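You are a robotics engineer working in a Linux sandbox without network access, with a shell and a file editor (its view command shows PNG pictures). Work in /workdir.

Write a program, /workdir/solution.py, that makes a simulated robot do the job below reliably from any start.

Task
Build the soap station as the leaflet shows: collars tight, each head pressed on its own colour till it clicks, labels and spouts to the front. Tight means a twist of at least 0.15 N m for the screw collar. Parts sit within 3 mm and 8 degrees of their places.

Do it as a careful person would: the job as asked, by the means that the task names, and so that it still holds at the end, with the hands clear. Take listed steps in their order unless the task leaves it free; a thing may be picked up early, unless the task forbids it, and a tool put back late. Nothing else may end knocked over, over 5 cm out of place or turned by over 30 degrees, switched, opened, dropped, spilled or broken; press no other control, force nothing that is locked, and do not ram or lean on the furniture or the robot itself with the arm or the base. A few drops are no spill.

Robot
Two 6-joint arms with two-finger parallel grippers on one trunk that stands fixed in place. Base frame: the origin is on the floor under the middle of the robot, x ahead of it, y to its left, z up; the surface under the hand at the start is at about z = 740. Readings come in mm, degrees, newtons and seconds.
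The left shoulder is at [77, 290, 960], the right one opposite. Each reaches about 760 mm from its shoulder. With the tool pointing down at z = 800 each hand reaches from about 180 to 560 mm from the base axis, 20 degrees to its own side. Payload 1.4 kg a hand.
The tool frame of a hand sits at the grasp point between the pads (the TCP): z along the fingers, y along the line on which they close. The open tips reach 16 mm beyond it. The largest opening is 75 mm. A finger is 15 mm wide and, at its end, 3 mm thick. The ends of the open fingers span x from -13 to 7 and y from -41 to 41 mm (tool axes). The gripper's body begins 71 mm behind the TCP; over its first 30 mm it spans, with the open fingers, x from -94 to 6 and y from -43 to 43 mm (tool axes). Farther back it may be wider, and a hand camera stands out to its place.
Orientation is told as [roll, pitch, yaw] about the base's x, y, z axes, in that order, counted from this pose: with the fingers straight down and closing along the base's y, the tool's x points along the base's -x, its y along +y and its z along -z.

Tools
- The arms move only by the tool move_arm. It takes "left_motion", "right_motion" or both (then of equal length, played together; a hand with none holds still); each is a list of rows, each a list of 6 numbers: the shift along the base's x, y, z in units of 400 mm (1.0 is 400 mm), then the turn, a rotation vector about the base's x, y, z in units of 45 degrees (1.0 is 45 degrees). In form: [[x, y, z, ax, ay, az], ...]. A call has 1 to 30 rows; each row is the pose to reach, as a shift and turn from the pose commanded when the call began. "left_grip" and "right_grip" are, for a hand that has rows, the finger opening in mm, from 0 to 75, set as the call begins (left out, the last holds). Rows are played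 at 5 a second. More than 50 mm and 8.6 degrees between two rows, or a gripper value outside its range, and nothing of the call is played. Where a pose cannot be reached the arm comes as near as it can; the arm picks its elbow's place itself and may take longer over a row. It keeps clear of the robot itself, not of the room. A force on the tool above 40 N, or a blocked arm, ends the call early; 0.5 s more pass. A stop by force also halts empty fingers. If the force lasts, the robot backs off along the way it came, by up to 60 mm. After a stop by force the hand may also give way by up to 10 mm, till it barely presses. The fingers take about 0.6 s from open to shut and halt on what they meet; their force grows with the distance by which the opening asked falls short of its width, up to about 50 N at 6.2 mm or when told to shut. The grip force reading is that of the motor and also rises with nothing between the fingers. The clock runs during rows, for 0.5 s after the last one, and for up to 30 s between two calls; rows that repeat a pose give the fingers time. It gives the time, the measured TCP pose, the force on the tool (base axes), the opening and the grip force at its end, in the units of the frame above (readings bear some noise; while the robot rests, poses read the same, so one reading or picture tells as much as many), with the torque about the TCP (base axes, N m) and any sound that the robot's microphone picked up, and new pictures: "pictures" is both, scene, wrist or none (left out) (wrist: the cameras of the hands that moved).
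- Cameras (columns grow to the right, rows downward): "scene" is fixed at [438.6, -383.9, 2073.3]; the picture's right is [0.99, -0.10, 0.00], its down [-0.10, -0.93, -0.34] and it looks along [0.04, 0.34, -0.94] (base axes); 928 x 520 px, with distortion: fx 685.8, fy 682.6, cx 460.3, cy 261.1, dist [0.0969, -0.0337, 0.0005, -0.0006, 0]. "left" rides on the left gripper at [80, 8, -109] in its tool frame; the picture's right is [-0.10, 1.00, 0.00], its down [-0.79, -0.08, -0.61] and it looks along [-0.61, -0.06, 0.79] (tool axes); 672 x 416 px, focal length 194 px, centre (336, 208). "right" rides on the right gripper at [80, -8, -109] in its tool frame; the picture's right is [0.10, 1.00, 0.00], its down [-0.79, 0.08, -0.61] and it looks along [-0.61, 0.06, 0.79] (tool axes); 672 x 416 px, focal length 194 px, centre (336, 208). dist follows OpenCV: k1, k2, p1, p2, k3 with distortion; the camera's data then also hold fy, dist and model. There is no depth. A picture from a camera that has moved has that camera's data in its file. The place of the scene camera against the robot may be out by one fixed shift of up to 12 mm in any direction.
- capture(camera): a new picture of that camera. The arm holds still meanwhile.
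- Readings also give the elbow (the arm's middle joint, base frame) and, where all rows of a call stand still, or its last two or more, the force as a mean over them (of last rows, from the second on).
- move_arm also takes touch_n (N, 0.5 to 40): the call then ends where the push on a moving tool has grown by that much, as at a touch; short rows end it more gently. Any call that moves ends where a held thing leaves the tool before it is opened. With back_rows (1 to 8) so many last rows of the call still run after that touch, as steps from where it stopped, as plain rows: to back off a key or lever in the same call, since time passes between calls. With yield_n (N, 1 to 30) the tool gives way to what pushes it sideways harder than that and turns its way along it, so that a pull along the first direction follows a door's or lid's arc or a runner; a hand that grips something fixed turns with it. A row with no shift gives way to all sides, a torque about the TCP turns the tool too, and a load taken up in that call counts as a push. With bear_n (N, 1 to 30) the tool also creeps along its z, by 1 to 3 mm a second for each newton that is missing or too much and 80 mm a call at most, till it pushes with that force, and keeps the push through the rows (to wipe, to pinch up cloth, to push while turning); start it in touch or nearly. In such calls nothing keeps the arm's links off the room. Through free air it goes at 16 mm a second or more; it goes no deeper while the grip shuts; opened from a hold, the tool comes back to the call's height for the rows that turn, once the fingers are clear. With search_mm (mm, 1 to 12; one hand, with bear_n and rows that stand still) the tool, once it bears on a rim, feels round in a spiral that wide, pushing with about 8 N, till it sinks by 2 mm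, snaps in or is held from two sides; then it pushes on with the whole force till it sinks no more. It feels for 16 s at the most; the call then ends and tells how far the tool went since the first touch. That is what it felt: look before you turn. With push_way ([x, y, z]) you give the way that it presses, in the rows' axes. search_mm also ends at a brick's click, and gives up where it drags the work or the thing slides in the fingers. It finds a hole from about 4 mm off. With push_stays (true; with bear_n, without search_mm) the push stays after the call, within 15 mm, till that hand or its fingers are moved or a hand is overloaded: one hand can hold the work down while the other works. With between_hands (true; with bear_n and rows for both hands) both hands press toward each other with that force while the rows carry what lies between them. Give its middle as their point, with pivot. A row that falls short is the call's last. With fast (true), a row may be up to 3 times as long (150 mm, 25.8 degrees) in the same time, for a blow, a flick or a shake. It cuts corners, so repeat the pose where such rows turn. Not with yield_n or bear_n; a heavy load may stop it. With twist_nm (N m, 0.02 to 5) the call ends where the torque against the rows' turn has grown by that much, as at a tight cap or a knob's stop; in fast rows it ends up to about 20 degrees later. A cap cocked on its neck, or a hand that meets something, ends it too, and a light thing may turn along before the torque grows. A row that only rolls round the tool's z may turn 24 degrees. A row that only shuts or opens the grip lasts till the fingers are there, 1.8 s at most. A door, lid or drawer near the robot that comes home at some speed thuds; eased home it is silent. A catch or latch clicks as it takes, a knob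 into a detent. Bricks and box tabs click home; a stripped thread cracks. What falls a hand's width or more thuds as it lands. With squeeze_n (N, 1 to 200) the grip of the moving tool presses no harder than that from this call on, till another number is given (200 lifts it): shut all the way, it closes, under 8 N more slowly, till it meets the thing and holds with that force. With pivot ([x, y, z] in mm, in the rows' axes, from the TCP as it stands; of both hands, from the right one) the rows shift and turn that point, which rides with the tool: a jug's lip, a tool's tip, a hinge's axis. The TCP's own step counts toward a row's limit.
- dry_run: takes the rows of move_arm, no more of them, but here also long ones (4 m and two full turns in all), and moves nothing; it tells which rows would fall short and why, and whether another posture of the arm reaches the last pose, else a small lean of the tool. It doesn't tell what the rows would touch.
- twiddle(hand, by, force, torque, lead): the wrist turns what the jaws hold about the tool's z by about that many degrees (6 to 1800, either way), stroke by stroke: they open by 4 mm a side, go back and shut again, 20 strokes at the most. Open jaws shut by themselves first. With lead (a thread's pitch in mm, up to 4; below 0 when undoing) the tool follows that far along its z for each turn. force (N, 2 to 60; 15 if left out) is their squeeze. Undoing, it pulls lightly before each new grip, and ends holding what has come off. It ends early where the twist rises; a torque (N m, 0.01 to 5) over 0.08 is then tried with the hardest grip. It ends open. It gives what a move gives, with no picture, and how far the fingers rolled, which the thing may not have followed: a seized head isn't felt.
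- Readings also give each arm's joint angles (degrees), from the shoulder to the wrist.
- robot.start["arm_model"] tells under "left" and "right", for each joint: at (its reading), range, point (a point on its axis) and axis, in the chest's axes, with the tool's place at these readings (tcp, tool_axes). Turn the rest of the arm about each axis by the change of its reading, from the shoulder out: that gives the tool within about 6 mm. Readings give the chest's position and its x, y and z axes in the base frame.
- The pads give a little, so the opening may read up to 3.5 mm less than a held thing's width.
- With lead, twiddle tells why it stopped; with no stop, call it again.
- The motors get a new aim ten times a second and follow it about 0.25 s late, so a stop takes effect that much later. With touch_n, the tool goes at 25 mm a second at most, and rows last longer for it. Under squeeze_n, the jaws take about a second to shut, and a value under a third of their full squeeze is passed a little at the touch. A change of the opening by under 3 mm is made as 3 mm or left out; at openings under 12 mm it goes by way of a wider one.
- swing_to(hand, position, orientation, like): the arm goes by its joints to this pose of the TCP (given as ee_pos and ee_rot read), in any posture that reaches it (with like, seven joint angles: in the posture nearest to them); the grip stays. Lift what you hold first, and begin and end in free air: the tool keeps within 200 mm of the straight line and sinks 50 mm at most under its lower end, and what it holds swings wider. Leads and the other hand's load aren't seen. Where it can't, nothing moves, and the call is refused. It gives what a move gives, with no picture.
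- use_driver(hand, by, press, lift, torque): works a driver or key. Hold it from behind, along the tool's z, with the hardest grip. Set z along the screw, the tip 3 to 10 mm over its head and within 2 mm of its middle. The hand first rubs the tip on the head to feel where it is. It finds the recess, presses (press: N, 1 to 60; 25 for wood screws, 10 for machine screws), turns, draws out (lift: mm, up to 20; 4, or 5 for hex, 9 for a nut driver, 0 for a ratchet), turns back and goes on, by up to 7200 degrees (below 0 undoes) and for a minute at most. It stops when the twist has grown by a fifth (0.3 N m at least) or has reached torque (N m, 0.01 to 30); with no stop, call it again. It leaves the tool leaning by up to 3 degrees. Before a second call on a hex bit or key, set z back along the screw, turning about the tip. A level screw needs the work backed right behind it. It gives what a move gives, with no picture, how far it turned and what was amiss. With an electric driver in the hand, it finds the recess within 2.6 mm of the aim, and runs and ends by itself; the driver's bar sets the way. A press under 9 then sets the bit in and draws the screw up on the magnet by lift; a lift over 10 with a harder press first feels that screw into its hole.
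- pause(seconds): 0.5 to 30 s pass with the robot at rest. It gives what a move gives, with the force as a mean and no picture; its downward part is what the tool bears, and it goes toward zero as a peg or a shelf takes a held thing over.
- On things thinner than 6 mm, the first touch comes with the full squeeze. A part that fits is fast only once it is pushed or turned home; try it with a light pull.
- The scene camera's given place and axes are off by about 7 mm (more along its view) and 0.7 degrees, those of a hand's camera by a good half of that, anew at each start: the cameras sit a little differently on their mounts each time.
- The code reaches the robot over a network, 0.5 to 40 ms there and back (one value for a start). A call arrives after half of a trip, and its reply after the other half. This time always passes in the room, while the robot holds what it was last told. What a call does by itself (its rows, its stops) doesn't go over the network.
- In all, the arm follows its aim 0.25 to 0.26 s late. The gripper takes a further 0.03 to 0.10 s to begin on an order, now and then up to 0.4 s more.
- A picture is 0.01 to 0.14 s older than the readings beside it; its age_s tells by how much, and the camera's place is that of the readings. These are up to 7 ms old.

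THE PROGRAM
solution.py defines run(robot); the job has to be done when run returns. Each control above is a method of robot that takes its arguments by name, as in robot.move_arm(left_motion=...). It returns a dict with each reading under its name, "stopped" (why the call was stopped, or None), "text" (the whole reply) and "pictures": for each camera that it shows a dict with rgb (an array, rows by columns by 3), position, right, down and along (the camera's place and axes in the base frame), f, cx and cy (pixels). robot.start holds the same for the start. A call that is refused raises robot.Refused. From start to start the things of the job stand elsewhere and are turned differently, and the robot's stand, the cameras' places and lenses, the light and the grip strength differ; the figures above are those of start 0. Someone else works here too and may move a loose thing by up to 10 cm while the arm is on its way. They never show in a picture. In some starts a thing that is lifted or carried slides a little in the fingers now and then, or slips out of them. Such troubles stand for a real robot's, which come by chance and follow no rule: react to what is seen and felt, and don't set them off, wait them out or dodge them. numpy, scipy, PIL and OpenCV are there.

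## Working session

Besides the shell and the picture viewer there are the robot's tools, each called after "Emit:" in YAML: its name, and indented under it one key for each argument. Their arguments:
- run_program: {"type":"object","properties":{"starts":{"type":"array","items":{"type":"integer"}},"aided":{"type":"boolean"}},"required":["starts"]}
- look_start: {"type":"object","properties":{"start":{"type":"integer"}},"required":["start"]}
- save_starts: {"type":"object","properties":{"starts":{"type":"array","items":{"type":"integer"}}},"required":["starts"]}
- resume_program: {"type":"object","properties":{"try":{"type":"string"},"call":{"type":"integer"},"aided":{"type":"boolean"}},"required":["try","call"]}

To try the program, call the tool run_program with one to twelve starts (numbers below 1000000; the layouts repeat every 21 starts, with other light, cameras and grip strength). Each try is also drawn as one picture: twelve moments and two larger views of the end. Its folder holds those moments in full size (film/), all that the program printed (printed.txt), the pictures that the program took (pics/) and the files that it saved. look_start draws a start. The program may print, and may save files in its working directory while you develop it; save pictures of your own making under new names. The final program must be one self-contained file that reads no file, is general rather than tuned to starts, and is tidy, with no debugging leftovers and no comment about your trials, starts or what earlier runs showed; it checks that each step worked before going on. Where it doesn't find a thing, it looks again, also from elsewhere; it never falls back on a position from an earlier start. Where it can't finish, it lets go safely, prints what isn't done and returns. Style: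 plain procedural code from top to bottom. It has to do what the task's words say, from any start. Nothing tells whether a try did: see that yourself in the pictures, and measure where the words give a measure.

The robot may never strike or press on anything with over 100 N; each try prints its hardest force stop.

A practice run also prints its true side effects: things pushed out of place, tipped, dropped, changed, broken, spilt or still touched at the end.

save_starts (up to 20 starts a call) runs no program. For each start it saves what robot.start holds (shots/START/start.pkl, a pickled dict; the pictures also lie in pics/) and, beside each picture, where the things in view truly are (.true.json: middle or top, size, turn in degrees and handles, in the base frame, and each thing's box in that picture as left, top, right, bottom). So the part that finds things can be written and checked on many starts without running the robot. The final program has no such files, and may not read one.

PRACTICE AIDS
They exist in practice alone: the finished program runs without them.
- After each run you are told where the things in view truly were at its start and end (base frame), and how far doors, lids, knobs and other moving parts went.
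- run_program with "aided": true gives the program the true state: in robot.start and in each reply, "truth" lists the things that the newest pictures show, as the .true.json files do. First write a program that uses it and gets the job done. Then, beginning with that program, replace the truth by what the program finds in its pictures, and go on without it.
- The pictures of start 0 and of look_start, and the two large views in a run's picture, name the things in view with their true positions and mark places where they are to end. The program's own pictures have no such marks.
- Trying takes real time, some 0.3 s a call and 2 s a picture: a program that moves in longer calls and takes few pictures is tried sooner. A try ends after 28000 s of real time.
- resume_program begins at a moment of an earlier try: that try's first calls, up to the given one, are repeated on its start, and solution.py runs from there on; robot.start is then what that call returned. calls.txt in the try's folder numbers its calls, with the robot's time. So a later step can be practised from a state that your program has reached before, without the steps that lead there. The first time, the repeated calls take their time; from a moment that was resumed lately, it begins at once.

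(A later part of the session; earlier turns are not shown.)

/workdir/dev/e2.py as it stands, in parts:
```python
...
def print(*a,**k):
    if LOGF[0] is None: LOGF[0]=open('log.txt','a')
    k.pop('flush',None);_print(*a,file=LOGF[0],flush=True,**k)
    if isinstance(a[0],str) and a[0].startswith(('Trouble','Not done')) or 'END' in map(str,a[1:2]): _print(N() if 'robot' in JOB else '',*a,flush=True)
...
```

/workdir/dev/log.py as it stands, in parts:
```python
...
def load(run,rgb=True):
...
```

```bash
cd /workdir; grep -v " fit \|take_stock" runs/026_start9/log.txt | cut -c1-150 | sed -n 1,75p
```

```text
547 state 893 s cpu 2
547 take right teal head w27 [ 40.  647.9 762.3   5.   40.    0. ] in thing [76. 40.  0.]
    550 TRUE pump head on holder [-198.2  245.7] foot 0.0 yaw 46 tilt 0
    556 TRUE pump head on holder [-198.2  245.7] foot 0.0 yaw 46 tilt 0
    562 TRUE pump head on holder [-198.2  245.7] foot 0.0 yaw 46 tilt 0
    565 TRUE pump head on holder [-199.6  248.1] foot 36.0 yaw 46 tilt 1
565 line_up [ 14.3 332.4 910.7 -13.8  39.7  -0.1]
    567 TRUE pump head on holder [ 72.6 -11.2] foot 194.0 yaw 1 tilt 1
    EST teal head [ 72.5   2.5 194.4] 0.3
568 lower 
      569 z 199.1 lag [-0.2  1.6  1.4] yaw -15 F [-0.6, 0.6, 2.3] Mz 0.08 op 25.8   
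      570 z 195.1 lag [-0.2  2.   0.4] yaw -15 F [-1.0, 0.0, 1.6] Mz 0.08 op 25.8   
      571 z 191.7 lag [-0.1  0.4 -0. ] yaw -15 F [0.6, 1.0, 0.9] Mz 0.01 op 25.8   
      572 z 189.7 lag [ 0.1 -0.3  1. ] yaw -15 F [0.1, 0.0, 1.1] Mz 0.0 op 25.8   
      573 z 184.5 lag [-1.6  0.1 -1.2] yaw -15 F [0.6, 0.4, 2.1] Mz -0.03 op 25.8   
      574 z 181.5 lag [-0.6 -0.1 -1.2] yaw -15 F [-1.1, -0.7, 1.3] Mz 0.0 op 25.8   
      575 z 179.1 lag [-0.5  0.5  0.1] yaw -15 F [0.3, 0.9, 1.7] Mz -0.02 op 25.8   
      576 z 175.6 lag [0.5 0.5 0.3] yaw -15 F [-0.9, -0.8, 1.0] Mz 0.01 op 25.8   
      577 z 174.5 lag [3.3 0.5 2.8] yaw -15 F [-3.5, -1.8, 5.0] Mz 0.05 op 25.8   
    578 TRUE pump head on holder [ 76. -10.] foot 156.0 yaw 0 tilt 1
578 let_go 
580 state 941 s cpu 3
580 check 
    581 TRUE pump head on holder [ 76.2 -13.2] foot 155.0 yaw 0 tilt 3
581 state 941 s cpu 4
581 press teal head
    583 TRUE pump head on holder [ 76.2 -13.2] foot 155.0 yaw 0 tilt 3
590 push_down 
      591 z 175.6 lag [0.7 0.4 1.8] yaw 1 F [2.9, 0.8, 5.9] Mz -0.01 op 26.0   
      592 z 174.9 lag [ 0.8 -0.5  4.1] yaw 1 F [2.9, 0.8, 11.0] Mz 0.02 op 26.0   
      593 z 174.0 lag [ 0.7 -0.2  6.2] yaw 1 F [-0.7, -0.2, 15.3] Mz -0.01 op 26.0   
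      594 z 171.4 lag [ 0.5 -0.2  6.6] yaw 1 F [1.0, 1.0, 19.3] Mz -0.01 op 26.0   
      595 z 170.4 lag [ 0.4 -0.   8.6] yaw 1 F [-1.1, 0.8, 23.4] Mz -0.04 op 26.0   
      596 z 168.4 lag [-1.1 -0.4  9.6] yaw 1 F [-0.8, 0.0, 26.3] Mz -0.02 op 26.0   
      597 z 165.5 lag [-1.9  0.1  9.7] yaw 1 F [-0.4, 0.2, 27.7] Mz -0.04 op 26.0   
      598 z 164.6 lag [-1.9 -0.6 11.8] yaw 1 F [-1.8, 0.5, 31.5] Mz 0.02 op 26.0  snap 
599 let_go 
601 state 970 s cpu 4
601 check 
    602 TRUE pump head on holder [ 75.2 -12.9] foot 152.0 yaw 0 tilt 0
602 state 970 s cpu 5
602 take right orange head w27 [ 51.2 589.  762.3 -44.1  40.    0. ] in thing [91. 40.  0.]
    604 TRUE pump head on holder [-278.5  127.4] foot 0.0 yaw -8 tilt 0
    610 TRUE pump head on holder [-278.5  127.4] foot 0.0 yaw -8 tilt 0
    613 TRUE pump head on holder [-281.1  129.2] foot 31.0 yaw -6 tilt 0
613 line_up [ 26.9 339.9 913.9 -13.9  38.6   0.2]
    615 TRUE pump head on holder [ -1.2 -12.1] foot 192.0 yaw -1 tilt 1
    EST orange head [ -0.8   2.5 191.1] -1.0
616 lower 
      617 z 202.2 lag [-0.8  0.9  0. ] yaw -15 F [-0.8, 0.4, 1.3] Mz 0.01 op 26.0   
      618 z 199.2 lag [-1.   0.4  0. ] yaw -15 F [0.2, -0.4, 0.8] Mz -0.03 op 26.0   
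      619 z 195.4 lag [-0.9 -0.4 -0.8] yaw -15 F [0.6, 1.1, 2.2] Mz -0.06 op 26.0   
      620 z 193.4 lag [ 0.  -0.   0.2] yaw -15 F [-0.5, 1.1, 1.2] Mz -0.05 op 26.0   
      621 z 189.9 lag [-0.3 -0.2 -0.2] yaw -15 F [0.2, 0.4, 2.7] Mz -0.06 op 26.0   
      622 z 187.6 lag [ 0.  -0.3  0.4] yaw -15 F [1.0, 1.3, 1.5] Mz -0.01 op 26.0   
      623 z 183.6 lag [0.9 0.  0.1] yaw -15 F [-0.5, -0.2, 1.6] Mz -0.03 op 26.0   
      624 z 180.6 lag [ 1.9 -0.3  0.8] yaw -15 F [-0.3, 2.0, 2.4] Mz -0.08 op 26.0   
      625 z 177.7 lag [1.2 0.5 1.5] yaw -15 F [-0.2, 0.2, 1.3] Mz -0.03 op 26.0   
    626 TRUE pump head on holder [  0.5 -13.6] foot 157.0 yaw 0 tilt 1
626 let_go 
628 state 1006 s cpu 7
628 check 
    629 TRUE pump head on holder [  0.5 -13.6] foot 156.0 yaw 0 tilt 1
629 state 1006 s cpu 7
629 press orange head
    631 TRUE pump head on holder [  0.5 -13.6] foot 156.0 yaw 0 tilt 1
638 push_down 
      639 z 175.1 lag [-0.3  0.9  1.8] yaw -13 F [-1.7, -0.9, 3.7] Mz -0.01 op 26.0   
      640 z 174.2 lag [-0.   0.2  4. ] yaw -13 F [1.6, 1.1, 12.8] Mz -0.09 op 26.0   
      641 z 173.3 lag [-0.1  0.5  6.1] yaw -12 F [0.4, 1.2, 15.5] Mz -0.04 op 26.0   
      642 z 171.8 lag [0.  1.  7.6] yaw -12 F [-1.1, 0.0, 15.6] Mz -0.01 op 26.0   
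      643 z 170.6 lag [-0.7  1.6  9.4] yaw -12 F [0.9, 0.0, 22.1] Mz 0.04 op 26.0   
      644 z 168.4 lag [-1.9  0.9 10.2] yaw -12 F [-0.5, -0.2, 24.7] Mz 0.03 op 26.0   
      645 z 166.2 lag [-2.3  0.9 11. ] yaw -12 F [-1.3, -0.7, 27.9] Mz 0.02 op 26.0   
      646 z 163.5 lag [-2.3  0.6 11.3] yaw -12 F [-1.2, -0.7, 28.6] Mz 0.0 op 26.0  snap 
```

```bash
cd /workdir; rm -f tmp/resume.json
```

```text
(no output)
```

Emit:
run_program:
  starts: [63,68,70,73,77,81]
  aided: true

```text
start 63: the program ran to its end; ended at 1473 s after 1001 calls; force stops 7, the hardest at 45 N; side effects: none; picture: runs/027_start63/film.png
truly, at the start (base frame, mm): soap station holder middle [449.0, -71.0, 799.0], turned -24.0 degrees; locking bar middle [515.0, 106.0, 757.0], turned -63.0 degrees; soap bottle middle [257.0, 40.0, 799.0], turned 91.0 degrees; pump insert middle [710.0, 16.0, 808.0], turned -53.0 degrees; lotion bottle middle [513.0, 379.0, 799.0], turned 16.0 degrees; pump insert middle [746.0, -32.0, 808.0], turned -53.0 degrees; gel bottle middle [370.0, 293.0, 799.0], turned -35.0 degrees; pump insert middle [782.0, -80.0, 808.0], turned -53.0 degrees; screw collar middle [618.0, -55.0, 749.0], turned -68.0 degrees; pump head middle [327.0, 171.0, 749.0], turned -34.0 degrees; screw collar middle [588.0, -227.0, 749.0], turned -47.0 degrees; pump head middle [197.0, 196.0, 749.0], turned -69.0 degrees; screw collar middle [676.0, -220.0, 749.0], turned 29.0 degrees; pump head middle [181.0, 409.0, 749.0], turned 135.0 degrees; bar rest middle [515.0, 106.0, 746.0], turned -63.0 degrees
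truly, at the end (base frame, mm): soap station holder middle [449.0, -71.0, 799.0], turned -24.0 degrees; locking bar middle [449.0, -71.0, 848.0], turned -24.0 degrees; soap bottle middle [381.0, -40.0, 811.0], turned -25.0 degrees; pump insert middle [517.0, -102.0, 838.0], turned -79.0 degrees; lotion bottle middle [449.0, -71.0, 811.0], turned -24.0 degrees; pump insert middle [449.0, -71.0, 838.0], turned -45.0 degrees; gel bottle middle [517.0, -102.0, 811.0], turned -24.0 degrees; screw collar middle [381.0, -40.0, 867.0], turned -67.0 degrees; pump head middle [375.0, -52.0, 901.0], turned -25.0 degrees; screw collar middle [517.0, -102.0, 867.0], turned -48.0 degrees; pump head middle [444.0, -83.0, 901.0], turned -24.0 degrees; screw collar middle [449.0, -71.0, 867.0], turned 8.0 degrees; pump head middle [181.0, 409.0, 749.0], turned 135.0 degrees
627 Trouble: the fingers missed the teal head
631 Trouble: a move of the left hand was refused: row 2 steps farther than a row can; nothing moved
635 Trouble: a move of the left hand was refused: row 2 steps farther than a row can; nothing moved
639 Trouble: a move of the left hand was refused: row 2 steps farther than a row can; nothing moved
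743 Trouble: the purple head does not click
766 Trouble: the purple head does not click
790 Trouble: the purple head does not click
813 Trouble: the purple head does not click
837 Trouble: the fingers missed the teal head
860 Trouble: the fingers missed the teal head
883 Trouble: the fingers missed the teal head
906 Trouble: the fingers missed the teal head
930 Trouble: the purple head does not click
953 Trouble: the purple head does not click
976 Trouble: the purple head does not click
997 Not done: the head for the teal pocket could not be fitted, and the steps after it are left
998 998 END 1473 s; fitted 12

start 68: the program ran to its end; ended at 1211 s after 759 calls; force stops 0; side effects: none; picture: runs/027_start68/film.png
truly, at the start (base frame, mm): soap station holder middle [499.0, 78.0, 799.0], turned -80.0 degrees; locking bar middle [627.0, 79.0, 757.0], turned -90.0 degrees; soap bottle middle [672.0, 453.0, 799.0], turned -29.0 degrees; pump insert middle [578.0, -143.0, 808.0], turned -64.0 degrees; lotion bottle middle [283.0, 185.0, 799.0], turned 85.0 degrees; pump insert middle [604.0, -197.0, 808.0], turned -64.0 degrees; gel bottle middle [700.0, 293.0, 799.0], turned 2.0 degrees; pump insert middle [631.0, -251.0, 808.0], turned -64.0 degrees; screw collar middle [385.0, -80.0, 749.0], turned 86.0 degrees; pump head middle [561.0, 286.0, 749.0], turned 103.0 degrees; screw collar middle [482.0, -148.0, 749.0], turned -112.0 degrees; pump head middle [496.0, 341.0, 749.0], turned -97.0 degrees; screw collar middle [385.0, -211.0, 749.0], turned -98.0 degrees; pump head middle [522.0, 414.0, 749.0], turned -8.0 degrees; pump holder middle [604.0, -197.0, 790.0], turned -64.0 degrees
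truly, at the end (base frame, mm): soap station holder middle [499.0, 78.0, 799.0], turned -80.0 degrees; locking bar middle [500.0, 78.0, 848.0], turned -80.0 degrees; soap bottle middle [488.0, 151.0, 811.0], turned -80.0 degrees; pump insert middle [499.0, 78.0, 838.0], turned -51.0 degrees; lotion bottle middle [499.0, 78.0, 811.0], turned -80.0 degrees; pump insert middle [512.0, 4.0, 838.0], turned -59.0 degrees; gel bottle middle [512.0, 4.0, 811.0], turned -81.0 degrees; pump insert middle [487.0, 151.0, 838.0], turned -58.0 degrees; screw collar middle [512.0, 4.0, 867.0], turned -1.0 degrees; pump head middle [475.0, 149.0, 901.0], turned -80.0 degrees; screw collar middle [488.0, 151.0, 867.0], turned -125.0 degrees; pump head middle [486.0, 76.0, 901.0], turned -80.0 degrees; screw collar middle [499.0, 78.0, 867.0], turned -117.0 degrees; pump head middle [499.0, 2.0, 901.0], turned -81.0 degrees
145 Trouble: the holder is no longer where it was
168 Trouble: the bar is no longer where it was
759 759 END 1211 s; fitted 13

start 70: the program ran to its end; ended at 296 s after 157 calls; force stops 0; side effects: none; picture: runs/027_start70/film.png
truly, at the start (base frame, mm): soap station holder middle [458.0, 59.0, 799.0], turned -81.0 degrees; locking bar middle [675.0, 44.0, 757.0], turned -83.0 degrees; soap bottle middle [759.0, 354.0, 799.0], turned -152.0 degrees; pump insert middle [664.0, -204.0, 808.0], turned -76.0 degrees; lotion bottle middle [664.0, 246.0, 799.0], turned 89.0 degrees; pump insert middle [678.0, -262.0, 808.0], turned -76.0 degrees; gel bottle middle [464.0, 462.0, 799.0], turned -90.0 degrees; pump insert middle [693.0, -320.0, 808.0], turned -76.0 degrees; screw collar middle [571.0, -134.0, 749.0], turned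 141.0 degrees; pump head middle [526.0, 243.0, 749.0], turned -120.0 degrees; screw collar middle [549.0, -193.0, 749.0], turned -88.0 degrees; pump head middle [406.0, 356.0, 749.0], turned -133.0 degrees; screw collar middle [434.0, -307.0, 749.0], turned -143.0 degrees; pump head middle [537.0, 348.0, 749.0], turned -110.0 degrees
truly, at the end (base frame, mm): soap station holder middle [458.0, 59.0, 799.0], turned -81.0 degrees; locking bar middle [675.0, 44.0, 757.0], turned -83.0 degrees; soap bottle middle [447.0, 134.0, 811.0], turned -81.0 degrees; pump insert middle [664.0, -204.0, 808.0], turned -76.0 degrees; lotion bottle middle [457.0, 59.0, 811.0], turned -81.0 degrees; pump insert middle [678.0, -262.0, 808.0], turned -76.0 degrees; gel bottle middle [469.0, -15.0, 811.0], turned -81.0 degrees; pump insert middle [693.0, -320.0, 808.0], turned -76.0 degrees; screw collar middle [571.0, -134.0, 749.0], turned 141.0 degrees; pump head middle [526.0, 243.0, 749.0], turned -120.0 degrees; screw collar middle [549.0, -193.0, 749.0], turned -88.0 degrees; pump head middle [406.0, 356.0, 749.0], turned -133.0 degrees; screw collar middle [434.0, -307.0, 749.0], turned -143.0 degrees; pump head middle [537.0, 348.0, 749.0], turned -110.0 degrees
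156 Trouble: no bar for the middle pocket can be brought
156 Trouble: no bar for the middle pocket can be brought
156 Trouble: no bar for the middle pocket can be brought
156 Trouble: no bar for the middle pocket can be brought
156 Trouble: no bar for the middle pocket can be brought
156 Trouble: no bar for the middle pocket can be brought
156 Trouble: no bar for the middle pocket can be brought
156 Trouble: no bar for the middle pocket can be brought
156 Not done: the bar for the middle pocket could not be fitted, and the steps after it are left
157 157 END 296 s; fitted 3

start 73: the program ran to its end; ended at 456 s after 273 calls; force stops 0; side effects: none; picture: runs/027_start73/film.png
truly, at the start (base frame, mm): soap station holder middle [473.0, 62.0, 799.0], turned -88.0 degrees; locking bar middle [619.0, 35.0, 757.0], turned -93.0 degrees; soap bottle middle [322.0, -3.0, 799.0], turned -157.0 degrees; pump insert middle [551.0, -181.0, 808.0], turned -60.0 degrees; lotion bottle middle [546.0, 469.0, 799.0], turned 7.0 degrees; pump insert middle [581.0, -233.0, 808.0], turned -60.0 degrees; gel bottle middle [679.0, 370.0, 799.0], turned 58.0 degrees; pump insert middle [612.0, -285.0, 808.0], turned -60.0 degrees; screw collar middle [365.0, -114.0, 749.0], turned -148.0 degrees; pump head middle [460.0, 256.0, 749.0], turned -72.0 degrees; screw collar middle [343.0, -265.0, 749.0], turned -173.0 degrees; pump head middle [328.0, 253.0, 749.0], turned -66.0 degrees; screw collar middle [474.0, -284.0, 749.0], turned -112.0 degrees; pump head middle [422.0, 442.0, 749.0], turned 86.0 degrees; pump holder middle [581.0, -233.0, 790.0], turned -60.0 degrees; bar rest middle [619.0, 35.0, 746.0], turned -93.0 degrees
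truly, at the end (base frame, mm): soap station holder middle [473.0, 62.0, 799.0], turned -88.0 degrees; locking bar middle [622.0, 25.0, 757.0], turned -68.0 degrees; soap bottle middle [471.0, 137.0, 811.0], turned -88.0 degrees; pump insert middle [551.0, -181.0, 808.0], turned -60.0 degrees; lotion bottle middle [473.0, 63.0, 811.0], turned -88.0 degrees; pump insert middle [581.0, -233.0, 808.0], turned -60.0 degrees; gel bottle middle [475.0, -13.0, 811.0], turned -88.0 degrees; pump insert middle [612.0, -285.0, 808.0], turned -60.0 degrees; screw collar middle [365.0, -114.0, 749.0], turned -148.0 degrees; pump head middle [460.0, 256.0, 749.0], turned -72.0 degrees; screw collar middle [343.0, -265.0, 749.0], turned -173.0 degrees; pump head middle [328.0, 253.0, 749.0], turned -66.0 degrees; screw collar middle [474.0, -284.0, 749.0], turned -112.0 degrees; pump head middle [422.0, 442.0, 749.0], turned 86.0 degrees; pump holder middle [581.0, -233.0, 790.0], turned -60.0 degrees
189 Trouble: the holder is no longer where it was
272 Not done: the holder is nowhere to be seen, and the steps after it are left
273 273 END 456 s; fitted 3

start 77: the program ran to its end; ended at 1234 s after 764 calls; force stops 0; side effects: none; picture: runs/027_start77/film.png
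truly, at the start (base frame, mm): soap station holder middle [434.0, 115.0, 799.0], turned 90.0 degrees; locking bar middle [627.0, 158.0, 757.0], turned -100.0 degrees; soap bottle middle [365.0, 313.0, 799.0], turned 132.0 degrees; pump insert middle [682.0, -120.0, 808.0], turned -114.0 degrees; lotion bottle middle [621.0, 523.0, 799.0], turned 134.0 degrees; pump insert middle [657.0, -175.0, 808.0], turned -114.0 degrees; gel bottle middle [566.0, 374.0, 799.0], turned 99.0 degrees; pump insert middle [633.0, -230.0, 808.0], turned -114.0 degrees; screw collar middle [462.0, -72.0, 749.0], turned -125.0 degrees; pump head middle [451.0, 310.0, 749.0], turned -106.0 degrees; screw collar middle [359.0, -60.0, 749.0], turned -88.0 degrees; pump head middle [479.0, 390.0, 749.0], turned -84.0 degrees; screw collar middle [345.0, -148.0, 749.0], turned -73.0 degrees; pump head middle [447.0, 497.0, 749.0], turned -26.0 degrees; bar rest middle [627.0, 158.0, 746.0], turned -100.0 degrees; pump holder middle [657.0, -175.0, 790.0], turned -114.0 degrees
truly, at the end (base frame, mm): soap station holder middle [434.0, 115.0, 799.0], turned 90.0 degrees; locking bar middle [435.0, 115.0, 848.0], turned -90.0 degrees; soap bottle middle [435.0, 39.0, 811.0], turned 90.0 degrees; pump insert middle [435.0, 39.0, 838.0], turned -109.0 degrees; lotion bottle middle [434.0, 115.0, 811.0], turned 90.0 degrees; pump insert middle [435.0, 115.0, 838.0], turned -110.0 degrees; gel bottle middle [434.0, 189.0, 811.0], turned 90.0 degrees; pump insert middle [434.0, 189.0, 838.0], turned -114.0 degrees; screw collar middle [435.0, 39.0, 867.0], turned -153.0 degrees; pump head middle [449.0, 39.0, 901.0], turned 90.0 degrees; screw collar middle [434.0, 189.0, 867.0], turned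 -117.0 degrees; pump head middle [448.0, 115.0, 901.0], turned 92.0 degrees; screw collar middle [434.0, 115.0, 867.0], turned -51.0 degrees; pump head middle [447.0, 189.0, 901.0], turned 91.0 degrees
178 Trouble: the holder is no longer where it was
238 Trouble: the bar is no longer where it was
764 764 END 1234 s; fitted 13

start 81: the program ran to its end; ended at 495 s after 294 calls; force stops 0; side effects: none; picture: runs/027_start81/film.png
truly, at the start (base frame, mm): soap station holder middle [491.0, 103.0, 799.0], turned -45.0 degrees; locking bar middle [609.0, 154.0, 757.0], turned -47.0 degrees; soap bottle middle [273.0, 101.0, 799.0], turned -49.0 degrees; pump insert middle [727.0, -2.0, 808.0], turned -71.0 degrees; lotion bottle middle [469.0, 359.0, 799.0], turned -39.0 degrees; pump insert middle [746.0, -58.0, 808.0], turned -71.0 degrees; gel bottle middle [415.0, 17.0, 799.0], turned -24.0 degrees; pump insert middle [766.0, -115.0, 808.0], turned -71.0 degrees; screw collar middle [512.0, -136.0, 749.0], turned -30.0 degrees; pump head middle [354.0, 223.0, 749.0], turned -83.0 degrees; screw collar middle [571.0, -204.0, 749.0], turned -17.0 degrees; pump head middle [274.0, 239.0, 749.0], turned -75.0 degrees; screw collar middle [651.0, -229.0, 749.0], turned -27.0 degrees; pump head middle [225.0, 288.0, 749.0], turned 167.0 degrees; bar rest middle [609.0, 154.0, 746.0], turned -47.0 degrees; soap station leaflet middle [743.0, 297.0, 873.0], turned -46.0 degrees
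truly, at the end (base frame, mm): soap station holder middle [491.0, 103.0, 799.0], turned -45.0 degrees; locking bar middle [490.0, 103.0, 848.0], turned -45.0 degrees; soap bottle middle [438.0, 156.0, 811.0], turned -45.0 degrees; pump insert middle [728.0, -1.0, 808.0], turned -71.0 degrees; lotion bottle middle [490.0, 103.0, 811.0], turned -44.0 degrees; pump insert middle [748.0, -58.0, 808.0], turned -70.0 degrees; gel bottle middle [544.0, 50.0, 811.0], turned -45.0 degrees; pump insert middle [767.0, -115.0, 808.0], turned -71.0 degrees; screw collar middle [512.0, -136.0, 749.0], turned -30.0 degrees; pump head middle [354.0, 223.0, 749.0], turned -83.0 degrees; screw collar middle [571.0, -204.0, 749.0], turned -17.0 degrees; pump head middle [274.0, 239.0, 749.0], turned -75.0 degrees; screw collar middle [651.0, -229.0, 749.0], turned -27.0 degrees; pump head middle [225.0, 288.0, 749.0], turned 167.0 degrees; kitchen roll middle [410.0, 834.0, 855.0], turned -45.0 degrees
79 Trouble: the bar is no longer where it was
149 Trouble: the bar is no longer where it was
206 Trouble: the holder is no longer where it was
293 Not done: the holder is nowhere to be seen, and the steps after it are left
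294 294 END 495 s; fitted 4
```

```bash
cd /workdir; for s in 68 73 77 81; do echo == $s; grep -B7 "Trouble" runs/027_start$s/log.txt | cut -c1-150; done
```

```text
== 68
    142 TRUE locking bar on holder [ 19.7 123.4] foot 49.0 yaw 15 tilt 0
    142 fit bar 1 0.1 122 [-1.9 -0.6 -2.2  0.2 -0.3 -8.4]
142 line_up [-25.7 493.2 854.8 -29.3  45.4  -0. ]
    145 TRUE locking bar on holder [-1.5 37.8] foot 141.0 yaw 26 tilt 1
    145 fit bar 1 0.17 82 [ 4.7 -0.8  2.  -0.1  0.5 -2.1]
    145 fit holder 4 0.09 244 [ 0.1  0.1 -0.  -0.4 -0.1 -0.3]
    145 fit holder 4 0.09 226 [ 0.3  1.   0.8 -0.6 -0.9  0.7]
Trouble: the holder is no longer where it was
--
      156 z 36.8 lag [ 2.5 -2.9  2.6] yaw -45 F [0.3, 0.1, -0.2] Mz 0.0 op 41.5   
156 let_go 
158 search holder
166 make_sure_of_front holder
166 take left bar w42.0 [-22.1 619.4 766.2 -67.5  45.3  14.3] in thing [179.6  45.   14. ]
    168 TRUE locking bar on holder [ 22.4 127. ] foot 12.0 yaw 13 tilt 0
168 take_stock 
Trouble: the bar is no longer where it was
== 73
    186 TRUE locking bar on holder [ 36.  143.8] foot 47.0 yaw 20 tilt 1
    186 fit bar 1 0.12 74 [-0.1 -0.7  7.7 -0.3 -0.   5.7]
186 line_up [-30.1 465.8 856.4 -33.3  45.4  -0.1]
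    189 TRUE locking bar on holder [ 1.4 39. ] foot 141.0 yaw 26 tilt 1
    189 fit bar 1 0.07 82 [-2.   1.   1.9 -0.2 -0.3  3.2]
    189 fit holder 4 0.07 254 [ 0.3 -0.  -0.1  0.9  1.4  0.3]
    189 fit holder 4 0.07 231 [0.8 1.2 0.3 0.7 2.1 1.6]
Trouble: the holder is no longer where it was
== 77
    175 TRUE locking bar on holder [  42. -191.] foot 58.0 yaw -165 tilt 1
    175 fit bar 1 0.04 77 [-3.2  1.2  0.2 -0.1 -0.3  5.8]
175 line_up [-26.4 408.9 852.6 -37.9  44.9  -0.6]
    178 TRUE locking bar on holder [  0. -39.] foot 144.0 yaw -154 tilt 1
    178 fit bar 1 0.11 78 [-2.6  2.5 -4.5 -0.2 -0.3  3.1]
    178 fit holder 4 0.03 229 [ 0.1 -0.1 -0.1  0.5  1.  -1. ]
    178 fit holder 4 0.03 233 [ 1.2  2.4  0.  -9.3  3.5  6.4]
Trouble: the holder is no longer where it was
--
      190 z 20.9 lag [ 1.2 -0.6  3.6] yaw -62 F [-6.5, -0.5, 4.7] Mz 0.04 op 41.5   
190 let_go 
192 search holder
236 make_sure_of_front holder
236 take left bar w42.0 [-14.1 579.  768.2 -86.5  15.3  14.2] in thing [179.6  15.   14. ]
    238 TRUE locking bar on holder [  41. -193.] foot 12.0 yaw -165 tilt 0
238 take_stock 
Trouble: the bar is no longer where it was
== 81
    77 fit holder 2 0.47 281 [ 0.  -0.2 -0.   1.4  1.4  0.3]
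    77 fit teal bottle 1 0.57 112 [ 0.   0.7 -0.3  0.8 -0.1 -1.5]
77 check_label 
77 state 136 s cpu 32
77 take left orange bottle w48 [  8.2 424.8 815.9 -47.1  10.    0. ] in thing [ 0. 10.  0.]
    79 TRUE lotion bottle on holder [-196.6  165.5] foot 0.0 yaw 6 tilt 0
79 take_stock 
Trouble: the bar is no longer where it was
--
    147 fit holder 4 0.3 378 [ 0.7  0.2  0.  -1.2  2.   0.4]
    147 fit purple bottle 1 0.4 67 [-0.3  0.  -1.5  0.8 -0.8 -1.9]
147 check_label 
147 state 240 s cpu 40
147 take left bar w42.0 [-11.1 547.7 761.5 -36.2  30.    0. ] in thing [-180.   30.    0.]
    149 TRUE locking bar on holder [ 47.4 119.5] foot 12.0 yaw -2 tilt 0
149 take_stock 
Trouble: the bar is no longer where it was
--
    204 TRUE pump insert on holder [294.9  64.3] foot 107.0 yaw -26 tilt 0
    204 fit insert 2 1 0.41 104 [-2.4 -0.5 -0.1  0.3 -0.8 -0.4]
204 line_up [ 35.7 594.1 887.4 -20.8  75.7  -0.7]
    206 TRUE pump insert on holder [75.7  0.7] foot 144.0 yaw -30 tilt 3
    206 fit insert 2 1 0.61 109 [ 2.4  0.2 -0.1  0.2  0.4  0.6]
    206 fit holder 5 0.0 0 [ 0. -0. -0.  0. -0.  0.]
    206 fit holder 5 0.0 0 [ 0. -0. -0.  0. -0.  0.]
Trouble: the holder is no longer where it was
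```

```bash
cd /workdir; grep -n "press purple head" -B3 -A26 runs/027_start63/log.txt | cut -c1-175 | sed -n 1,56p; grep -n "press orange head" -A22 runs/027_start63/log.txt | cut -c1-175 | grep " z "
```

```text
815-    719 fit holder 13 0.51 955 [0.  0.  0.2 0.  0.2 0.5]
816-    719 fit purple head 1 0.66 41 [ 0.3  0.3  0.6  1.1  0.2 -2.1]
817-719 state 1100 s cpu 98
818:719 press purple head
819-    721 TRUE pump head on holder [-74.5 -14.6] foot 143.0 yaw 1 tilt 19
820-    721 fit holder 13 0.53 904 [-0.1 -0.   0.1 -0.8  0.3  0.2]
821-    721 fit purple head 1 0.56 48 [ 0.2  0.1  0.5  1.1  0.1 -2.7]
822-728 push_down 
823-      729 z 171.1 lag [ 0.1 -0.5  0. ] yaw 27 F [3.5, 2.7, 5.2] Mz 0.01 op 26.0   
824-      730 z 170.8 lag [ 0.8 -0.6  2.7] yaw 27 F [3.4, 2.8, 8.6] Mz -0.02 op 26.0   
825-      731 z 169.9 lag [ 0.6 -0.5  4.9] yaw 27 F [1.4, 1.6, 11.4] Mz 0.01 op 26.0   
826-      732 z 169.4 lag [ 1.  -0.8  7.3] yaw 27 F [1.5, 2.0, 15.1] Mz -0.04 op 26.0   
827-      733 z 168.7 lag [ 1.1 -1.   9.7] yaw 27 F [0.4, 0.7, 21.1] Mz -0.07 op 26.0   
828-      734 z 167.8 lag [ 1.1 -0.8 11.7] yaw 27 F [-2.8, -1.0, 22.8] Mz -0.03 op 26.0   
829-      735 z 166.5 lag [ 0.7 -1.7 13.5] yaw 27 F [-1.8, -1.1, 25.7] Mz -0.04 op 26.0   
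830-      736 z 164.1 lag [ 0.7 -2.5 14. ] yaw 27 F [-1.4, 0.2, 26.5] Mz 0.0 op 26.0   
831-      737 z 161.4 lag [ 0.5 -2.5 14.3] yaw 27 F [-3.1, -1.3, 28.4] Mz 0.0 op 26.0   
832-      738 z 160.9 lag [ 0.6 -2.7 16.8] yaw 27 F [-0.8, 0.1, 33.0] Mz -0.04 op 25.7   
833-      739 z 160.1 lag [ 0.7 -2.6 19.1] yaw 27 F [-0.4, 0.3, 37.0] Mz -0.03 op 25.7   
834-      740 z 168.1 lag [0. 0. 0.] yaw 27 F [-4.0, -1.2, 13.8] Mz 0.04 op 25.7 stopped in row 3 (right hand): the force on the tool passed its limit at 41 N (the readings ar
835-741 let_go 
836-Trouble: the purple head does not click
837-743 state 1132 s cpu 98
838:743 press purple head
839-    745 TRUE pump head on holder [-74.9 -13.7] foot 145.0 yaw 0 tilt 15
840-    745 fit holder 13 0.52 855 [ 0.1 -0.1 -0.2  1.2 -0.2  1.3]
841-    745 fit purple head 1 0.53 49 [ 0.3  0.7 -2.3  1.3 -0.  -2. ]
842-752 push_down 
843-      753 z 171.7 lag [-0.2 -0.1 -0.9] yaw 11 F [1.5, 2.0, 3.5] Mz -0.01 op 26.0   
844-      754 z 170.8 lag [-0.5  0.5  1.2] yaw 11 F [3.7, 3.2, 9.3] Mz -0.07 op 26.0   
845-      755 z 170.0 lag [-0.4  0.2  3.3] yaw 11 F [1.8, 2.8, 13.3] Mz -0.03 op 26.0   
846-      756 z 169.5 lag [ 0.1 -0.   5.8] yaw 11 F [2.4, 1.9, 17.9] Mz -0.04 op 26.0   
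847-      757 z 168.7 lag [-0.2  0.4  8.1] yaw 11 F [0.6, 0.0, 21.3] Mz -0.04 op 26.0   
848-      758 z 167.8 lag [ 0.1  0.2 10.2] yaw 11 F [-2.0, -1.1, 24.1] Mz -0.01 op 26.0   
849-      759 z 166.2 lag [-1.1 -0.3 11.6] yaw 11 F [-1.3, -1.1, 27.3] Mz -0.05 op 26.0   
850-      760 z 164.0 lag [-1.5 -0.1 12.3] yaw 11 F [0.0, -0.2, 28.7] Mz 0.0 op 26.0   
851-      761 z 162.0 lag [-1.1 -0.4 13.3] yaw 11 F [-4.1, -2.6, 29.1] Mz -0.05 op 26.0   
852-      762 z 161.1 lag [-1.5 -0.5 15.5] yaw 11 F [-3.7, -1.9, 33.4] Mz -0.05 op 26.0   
853-      763 z 169.1 lag [0. 0. 0.] yaw 11 F [-1.1, -0.8, 14.7] Mz 0.01 op 26.0 stopped in row 4 (right hand): the force on the tool passed its limit at 41 N (the readings ar
854-764 let_go 
855-Trouble: the purple head does not click
856-766 state 1164 s cpu 99
857:766 press purple head
858-    768 TRUE pump head on holder [-74.9 -13.7] foot 146.0 yaw 1 tilt 14
859-    768 fit holder 13 0.54 950 [ 0.   0.1  0.2 -1.6  0.6  0.7]
860-    768 fit purple head 1 0.63 46 [-0.   0.2  3.7 -0.5  1.  -2.4]
861-775 push_down 
862-      776 z 170.7 lag [ 0.3 -1.2 -1. ] yaw 43 F [4.6, 2.9, 6.6] Mz 0.06 op 26.0   
863-      777 z 169.6 lag [ 1.1 -1.1  0.9] yaw 43 F [4.1, 2.6, 11.1] Mz 0.01 op 26.0   
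864-      778 z 169.0 lag [ 1.  -0.4  3.3] yaw 42 F [2.7, 1.7, 14.1] Mz 0.05 op 26.0   
865-      779 z 168.5 lag [ 1.1 -0.6  5.8] yaw 42 F [2.6, 0.4, 17.1] Mz 0.07 op 26.0   
866-      780 z 167.6 lag [ 1.8 -1.   7.9] yaw 42 F [0.7, -0.1, 22.2] Mz 0.02 op 26.0   
867-      781 z 166.9 lag [ 1.6 -1.5 10.2] yaw 42 F [0.2, 0.2, 23.9] Mz 0.01 op 26.0   
868-      782 z 165.0 lag [ 1.1 -2.5 11.3] yaw 42 F [-0.6, -0.2, 27.3] Mz 0.06 op 26.0   
869-      783 z 162.4 lag [ 0.8 -2.5 11.7] yaw 42 F [-1.0, 0.6, 27.8] Mz 0.01 op 26.0   
870-      784 z 160.8 lag [ 1.2 -3.2 13.1] yaw 42 F [-0.3, 0.0, 29.4] Mz 0.01 op 26.0   
766-      677 z 178.4 lag [1.1 0.2 3.3] yaw 36 F [1.8, 1.3, 6.3] Mz 0.03 op 26.0   
767-      678 z 177.4 lag [ 1.2 -0.4  5.3] yaw 36 F [1.7, 0.6, 12.1] Mz -0.02 op 26.0   
768-      679 z 176.5 lag [6.4 4.6 8.4] yaw 36 F [1.4, -0.3, 13.7] Mz 0.0 op 26.0   
769-      680 z 174.9 lag [7.1 5.2 9.9] yaw 36 F [0.9, 1.7, 14.7] Mz -0.01 op 26.0   
770-      681 z 173.2 lag [ 7.4  5.9 11.2] yaw 36 F [-0.1, 0.4, 18.9] Mz 0.01 op 26.0   
771-      682 z 172.4 lag [ 9.2  8.2 13.7] yaw 36 F [-0.1, -1.1, 21.5] Mz 0.0 op 26.0   
772-      683 z 171.0 lag [10.6  7.6 15.4] yaw 36 F [-2.9, -2.1, 23.2] Mz -0.02 op 26.0   
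773-      684 z 168.9 lag [10.2  8.8 16.4] yaw 36 F [-2.7, -2.0, 25.9] Mz -0.01 op 26.0   
774-      685 z 165.8 lag [11.2  9.2 16.4] yaw 36 F [-0.7, -0.8, 26.3] Mz -0.01 op 26.0   
775-      686 z 164.7 lag [11.   9.8 18.4] yaw 36 F [-4.7, -2.7, 29.1] Mz 0.02 op 26.0   
776-      687 z 164.5 lag [12.5 10.9 21.2] yaw 36 F [-1.1, -0.9, 32.8] Mz -0.04 op 26.0   
777-      688 z 162.5 lag [13.8 12.3 22.3] yaw 36 F [-1.1, -0.7, 36.5] Mz 0.04 op 26.0  snap 
```

```bash
cd /workdir; for s in 68 77 4 9 16; do f=runs/027_start$s/log.txt; [ -f $f ] && grep -i "snap" $f | cut -c1-200; done; python - <<'E'
import sys;sys.path.insert(0,'dev')
from log import load
C=load('runs/027_start63',False)
for n in range(736,744): print(n,C[n][1],C[n][3].get('heard'),C[n][3]['text'][:330].replace('\n',' | ') if C[n][3].get('stopped') else '')
E
```

```text
      623 z 157.7 lag [37.8 14.4 40.9] yaw -23 F [-7.9, -6.3, 28.6] Mz 0.01 op 26.0  snap 
      700 z 162.8 lag [14.8 -2.3 18.1] yaw 14 F [-1.0, 1.9, 29.1] Mz -0.01 op 25.7  snap 
      754 z 158.6 lag [30.4 -6.  30.6] yaw 36 F [-5.2, 3.1, 30.9] Mz 0.0 op 26.0  snap 
      660 z 168.1 lag [ 1.1  0.3 11.5] yaw 17 F [-1.7, -0.6, 27.5] Mz -0.02 op 26.2  snap 
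      708 z 166.9 lag [ 0.5 -1.6 13.6] yaw 28 F [0.1, 1.3, 28.9] Mz 0.01 op 26.2  snap 
      759 z 160.0 lag [17.  -8.4 20.1] yaw 36 F [-5.4, 3.9, 31.4] Mz 0.01 op 25.8  snap 
736 move_arm None 
737 move_arm None 
738 move_arm None 
739 move_arm None 
740 move_arm None time_s: 1127.9 | left_ee_pos: [280.6, 435.3, 994.2] | left_ee_rot: [2.6, 1.3, 26.2] | left_contact_force: [0.1, 0.2, -0.2] | left_torque: [0.0, 0.0, 0.03] | left_opening: 37.7 | left_grasp_force: 0.0 | left_joint angles: [-29.3, 7.8, 0.0, 93.3, 80.1, 92.6, -3.1] | left_elbow: [109.0, 327.1, 1222.0] | right_ee_pos: [380.0, -37.8, 908.4] | right_ee_r
741 move_arm None 
742 move_arm None 
743 move_arm None 
```

```bash
cd /workdir && ls && wc -l src/*.py
```

```text
build.py
dev
pics
runs
shots
solution.py
src
start0
tmp
  187 src/10_poses.py
  193 src/20_shapes.py
  263 src/30_fit.py
  184 src/40_find.py
  258 src/50_motion.py
  146 src/55_survey.py
  165 src/60_plan.py
  409 src/70_job.py
 1805 total
```

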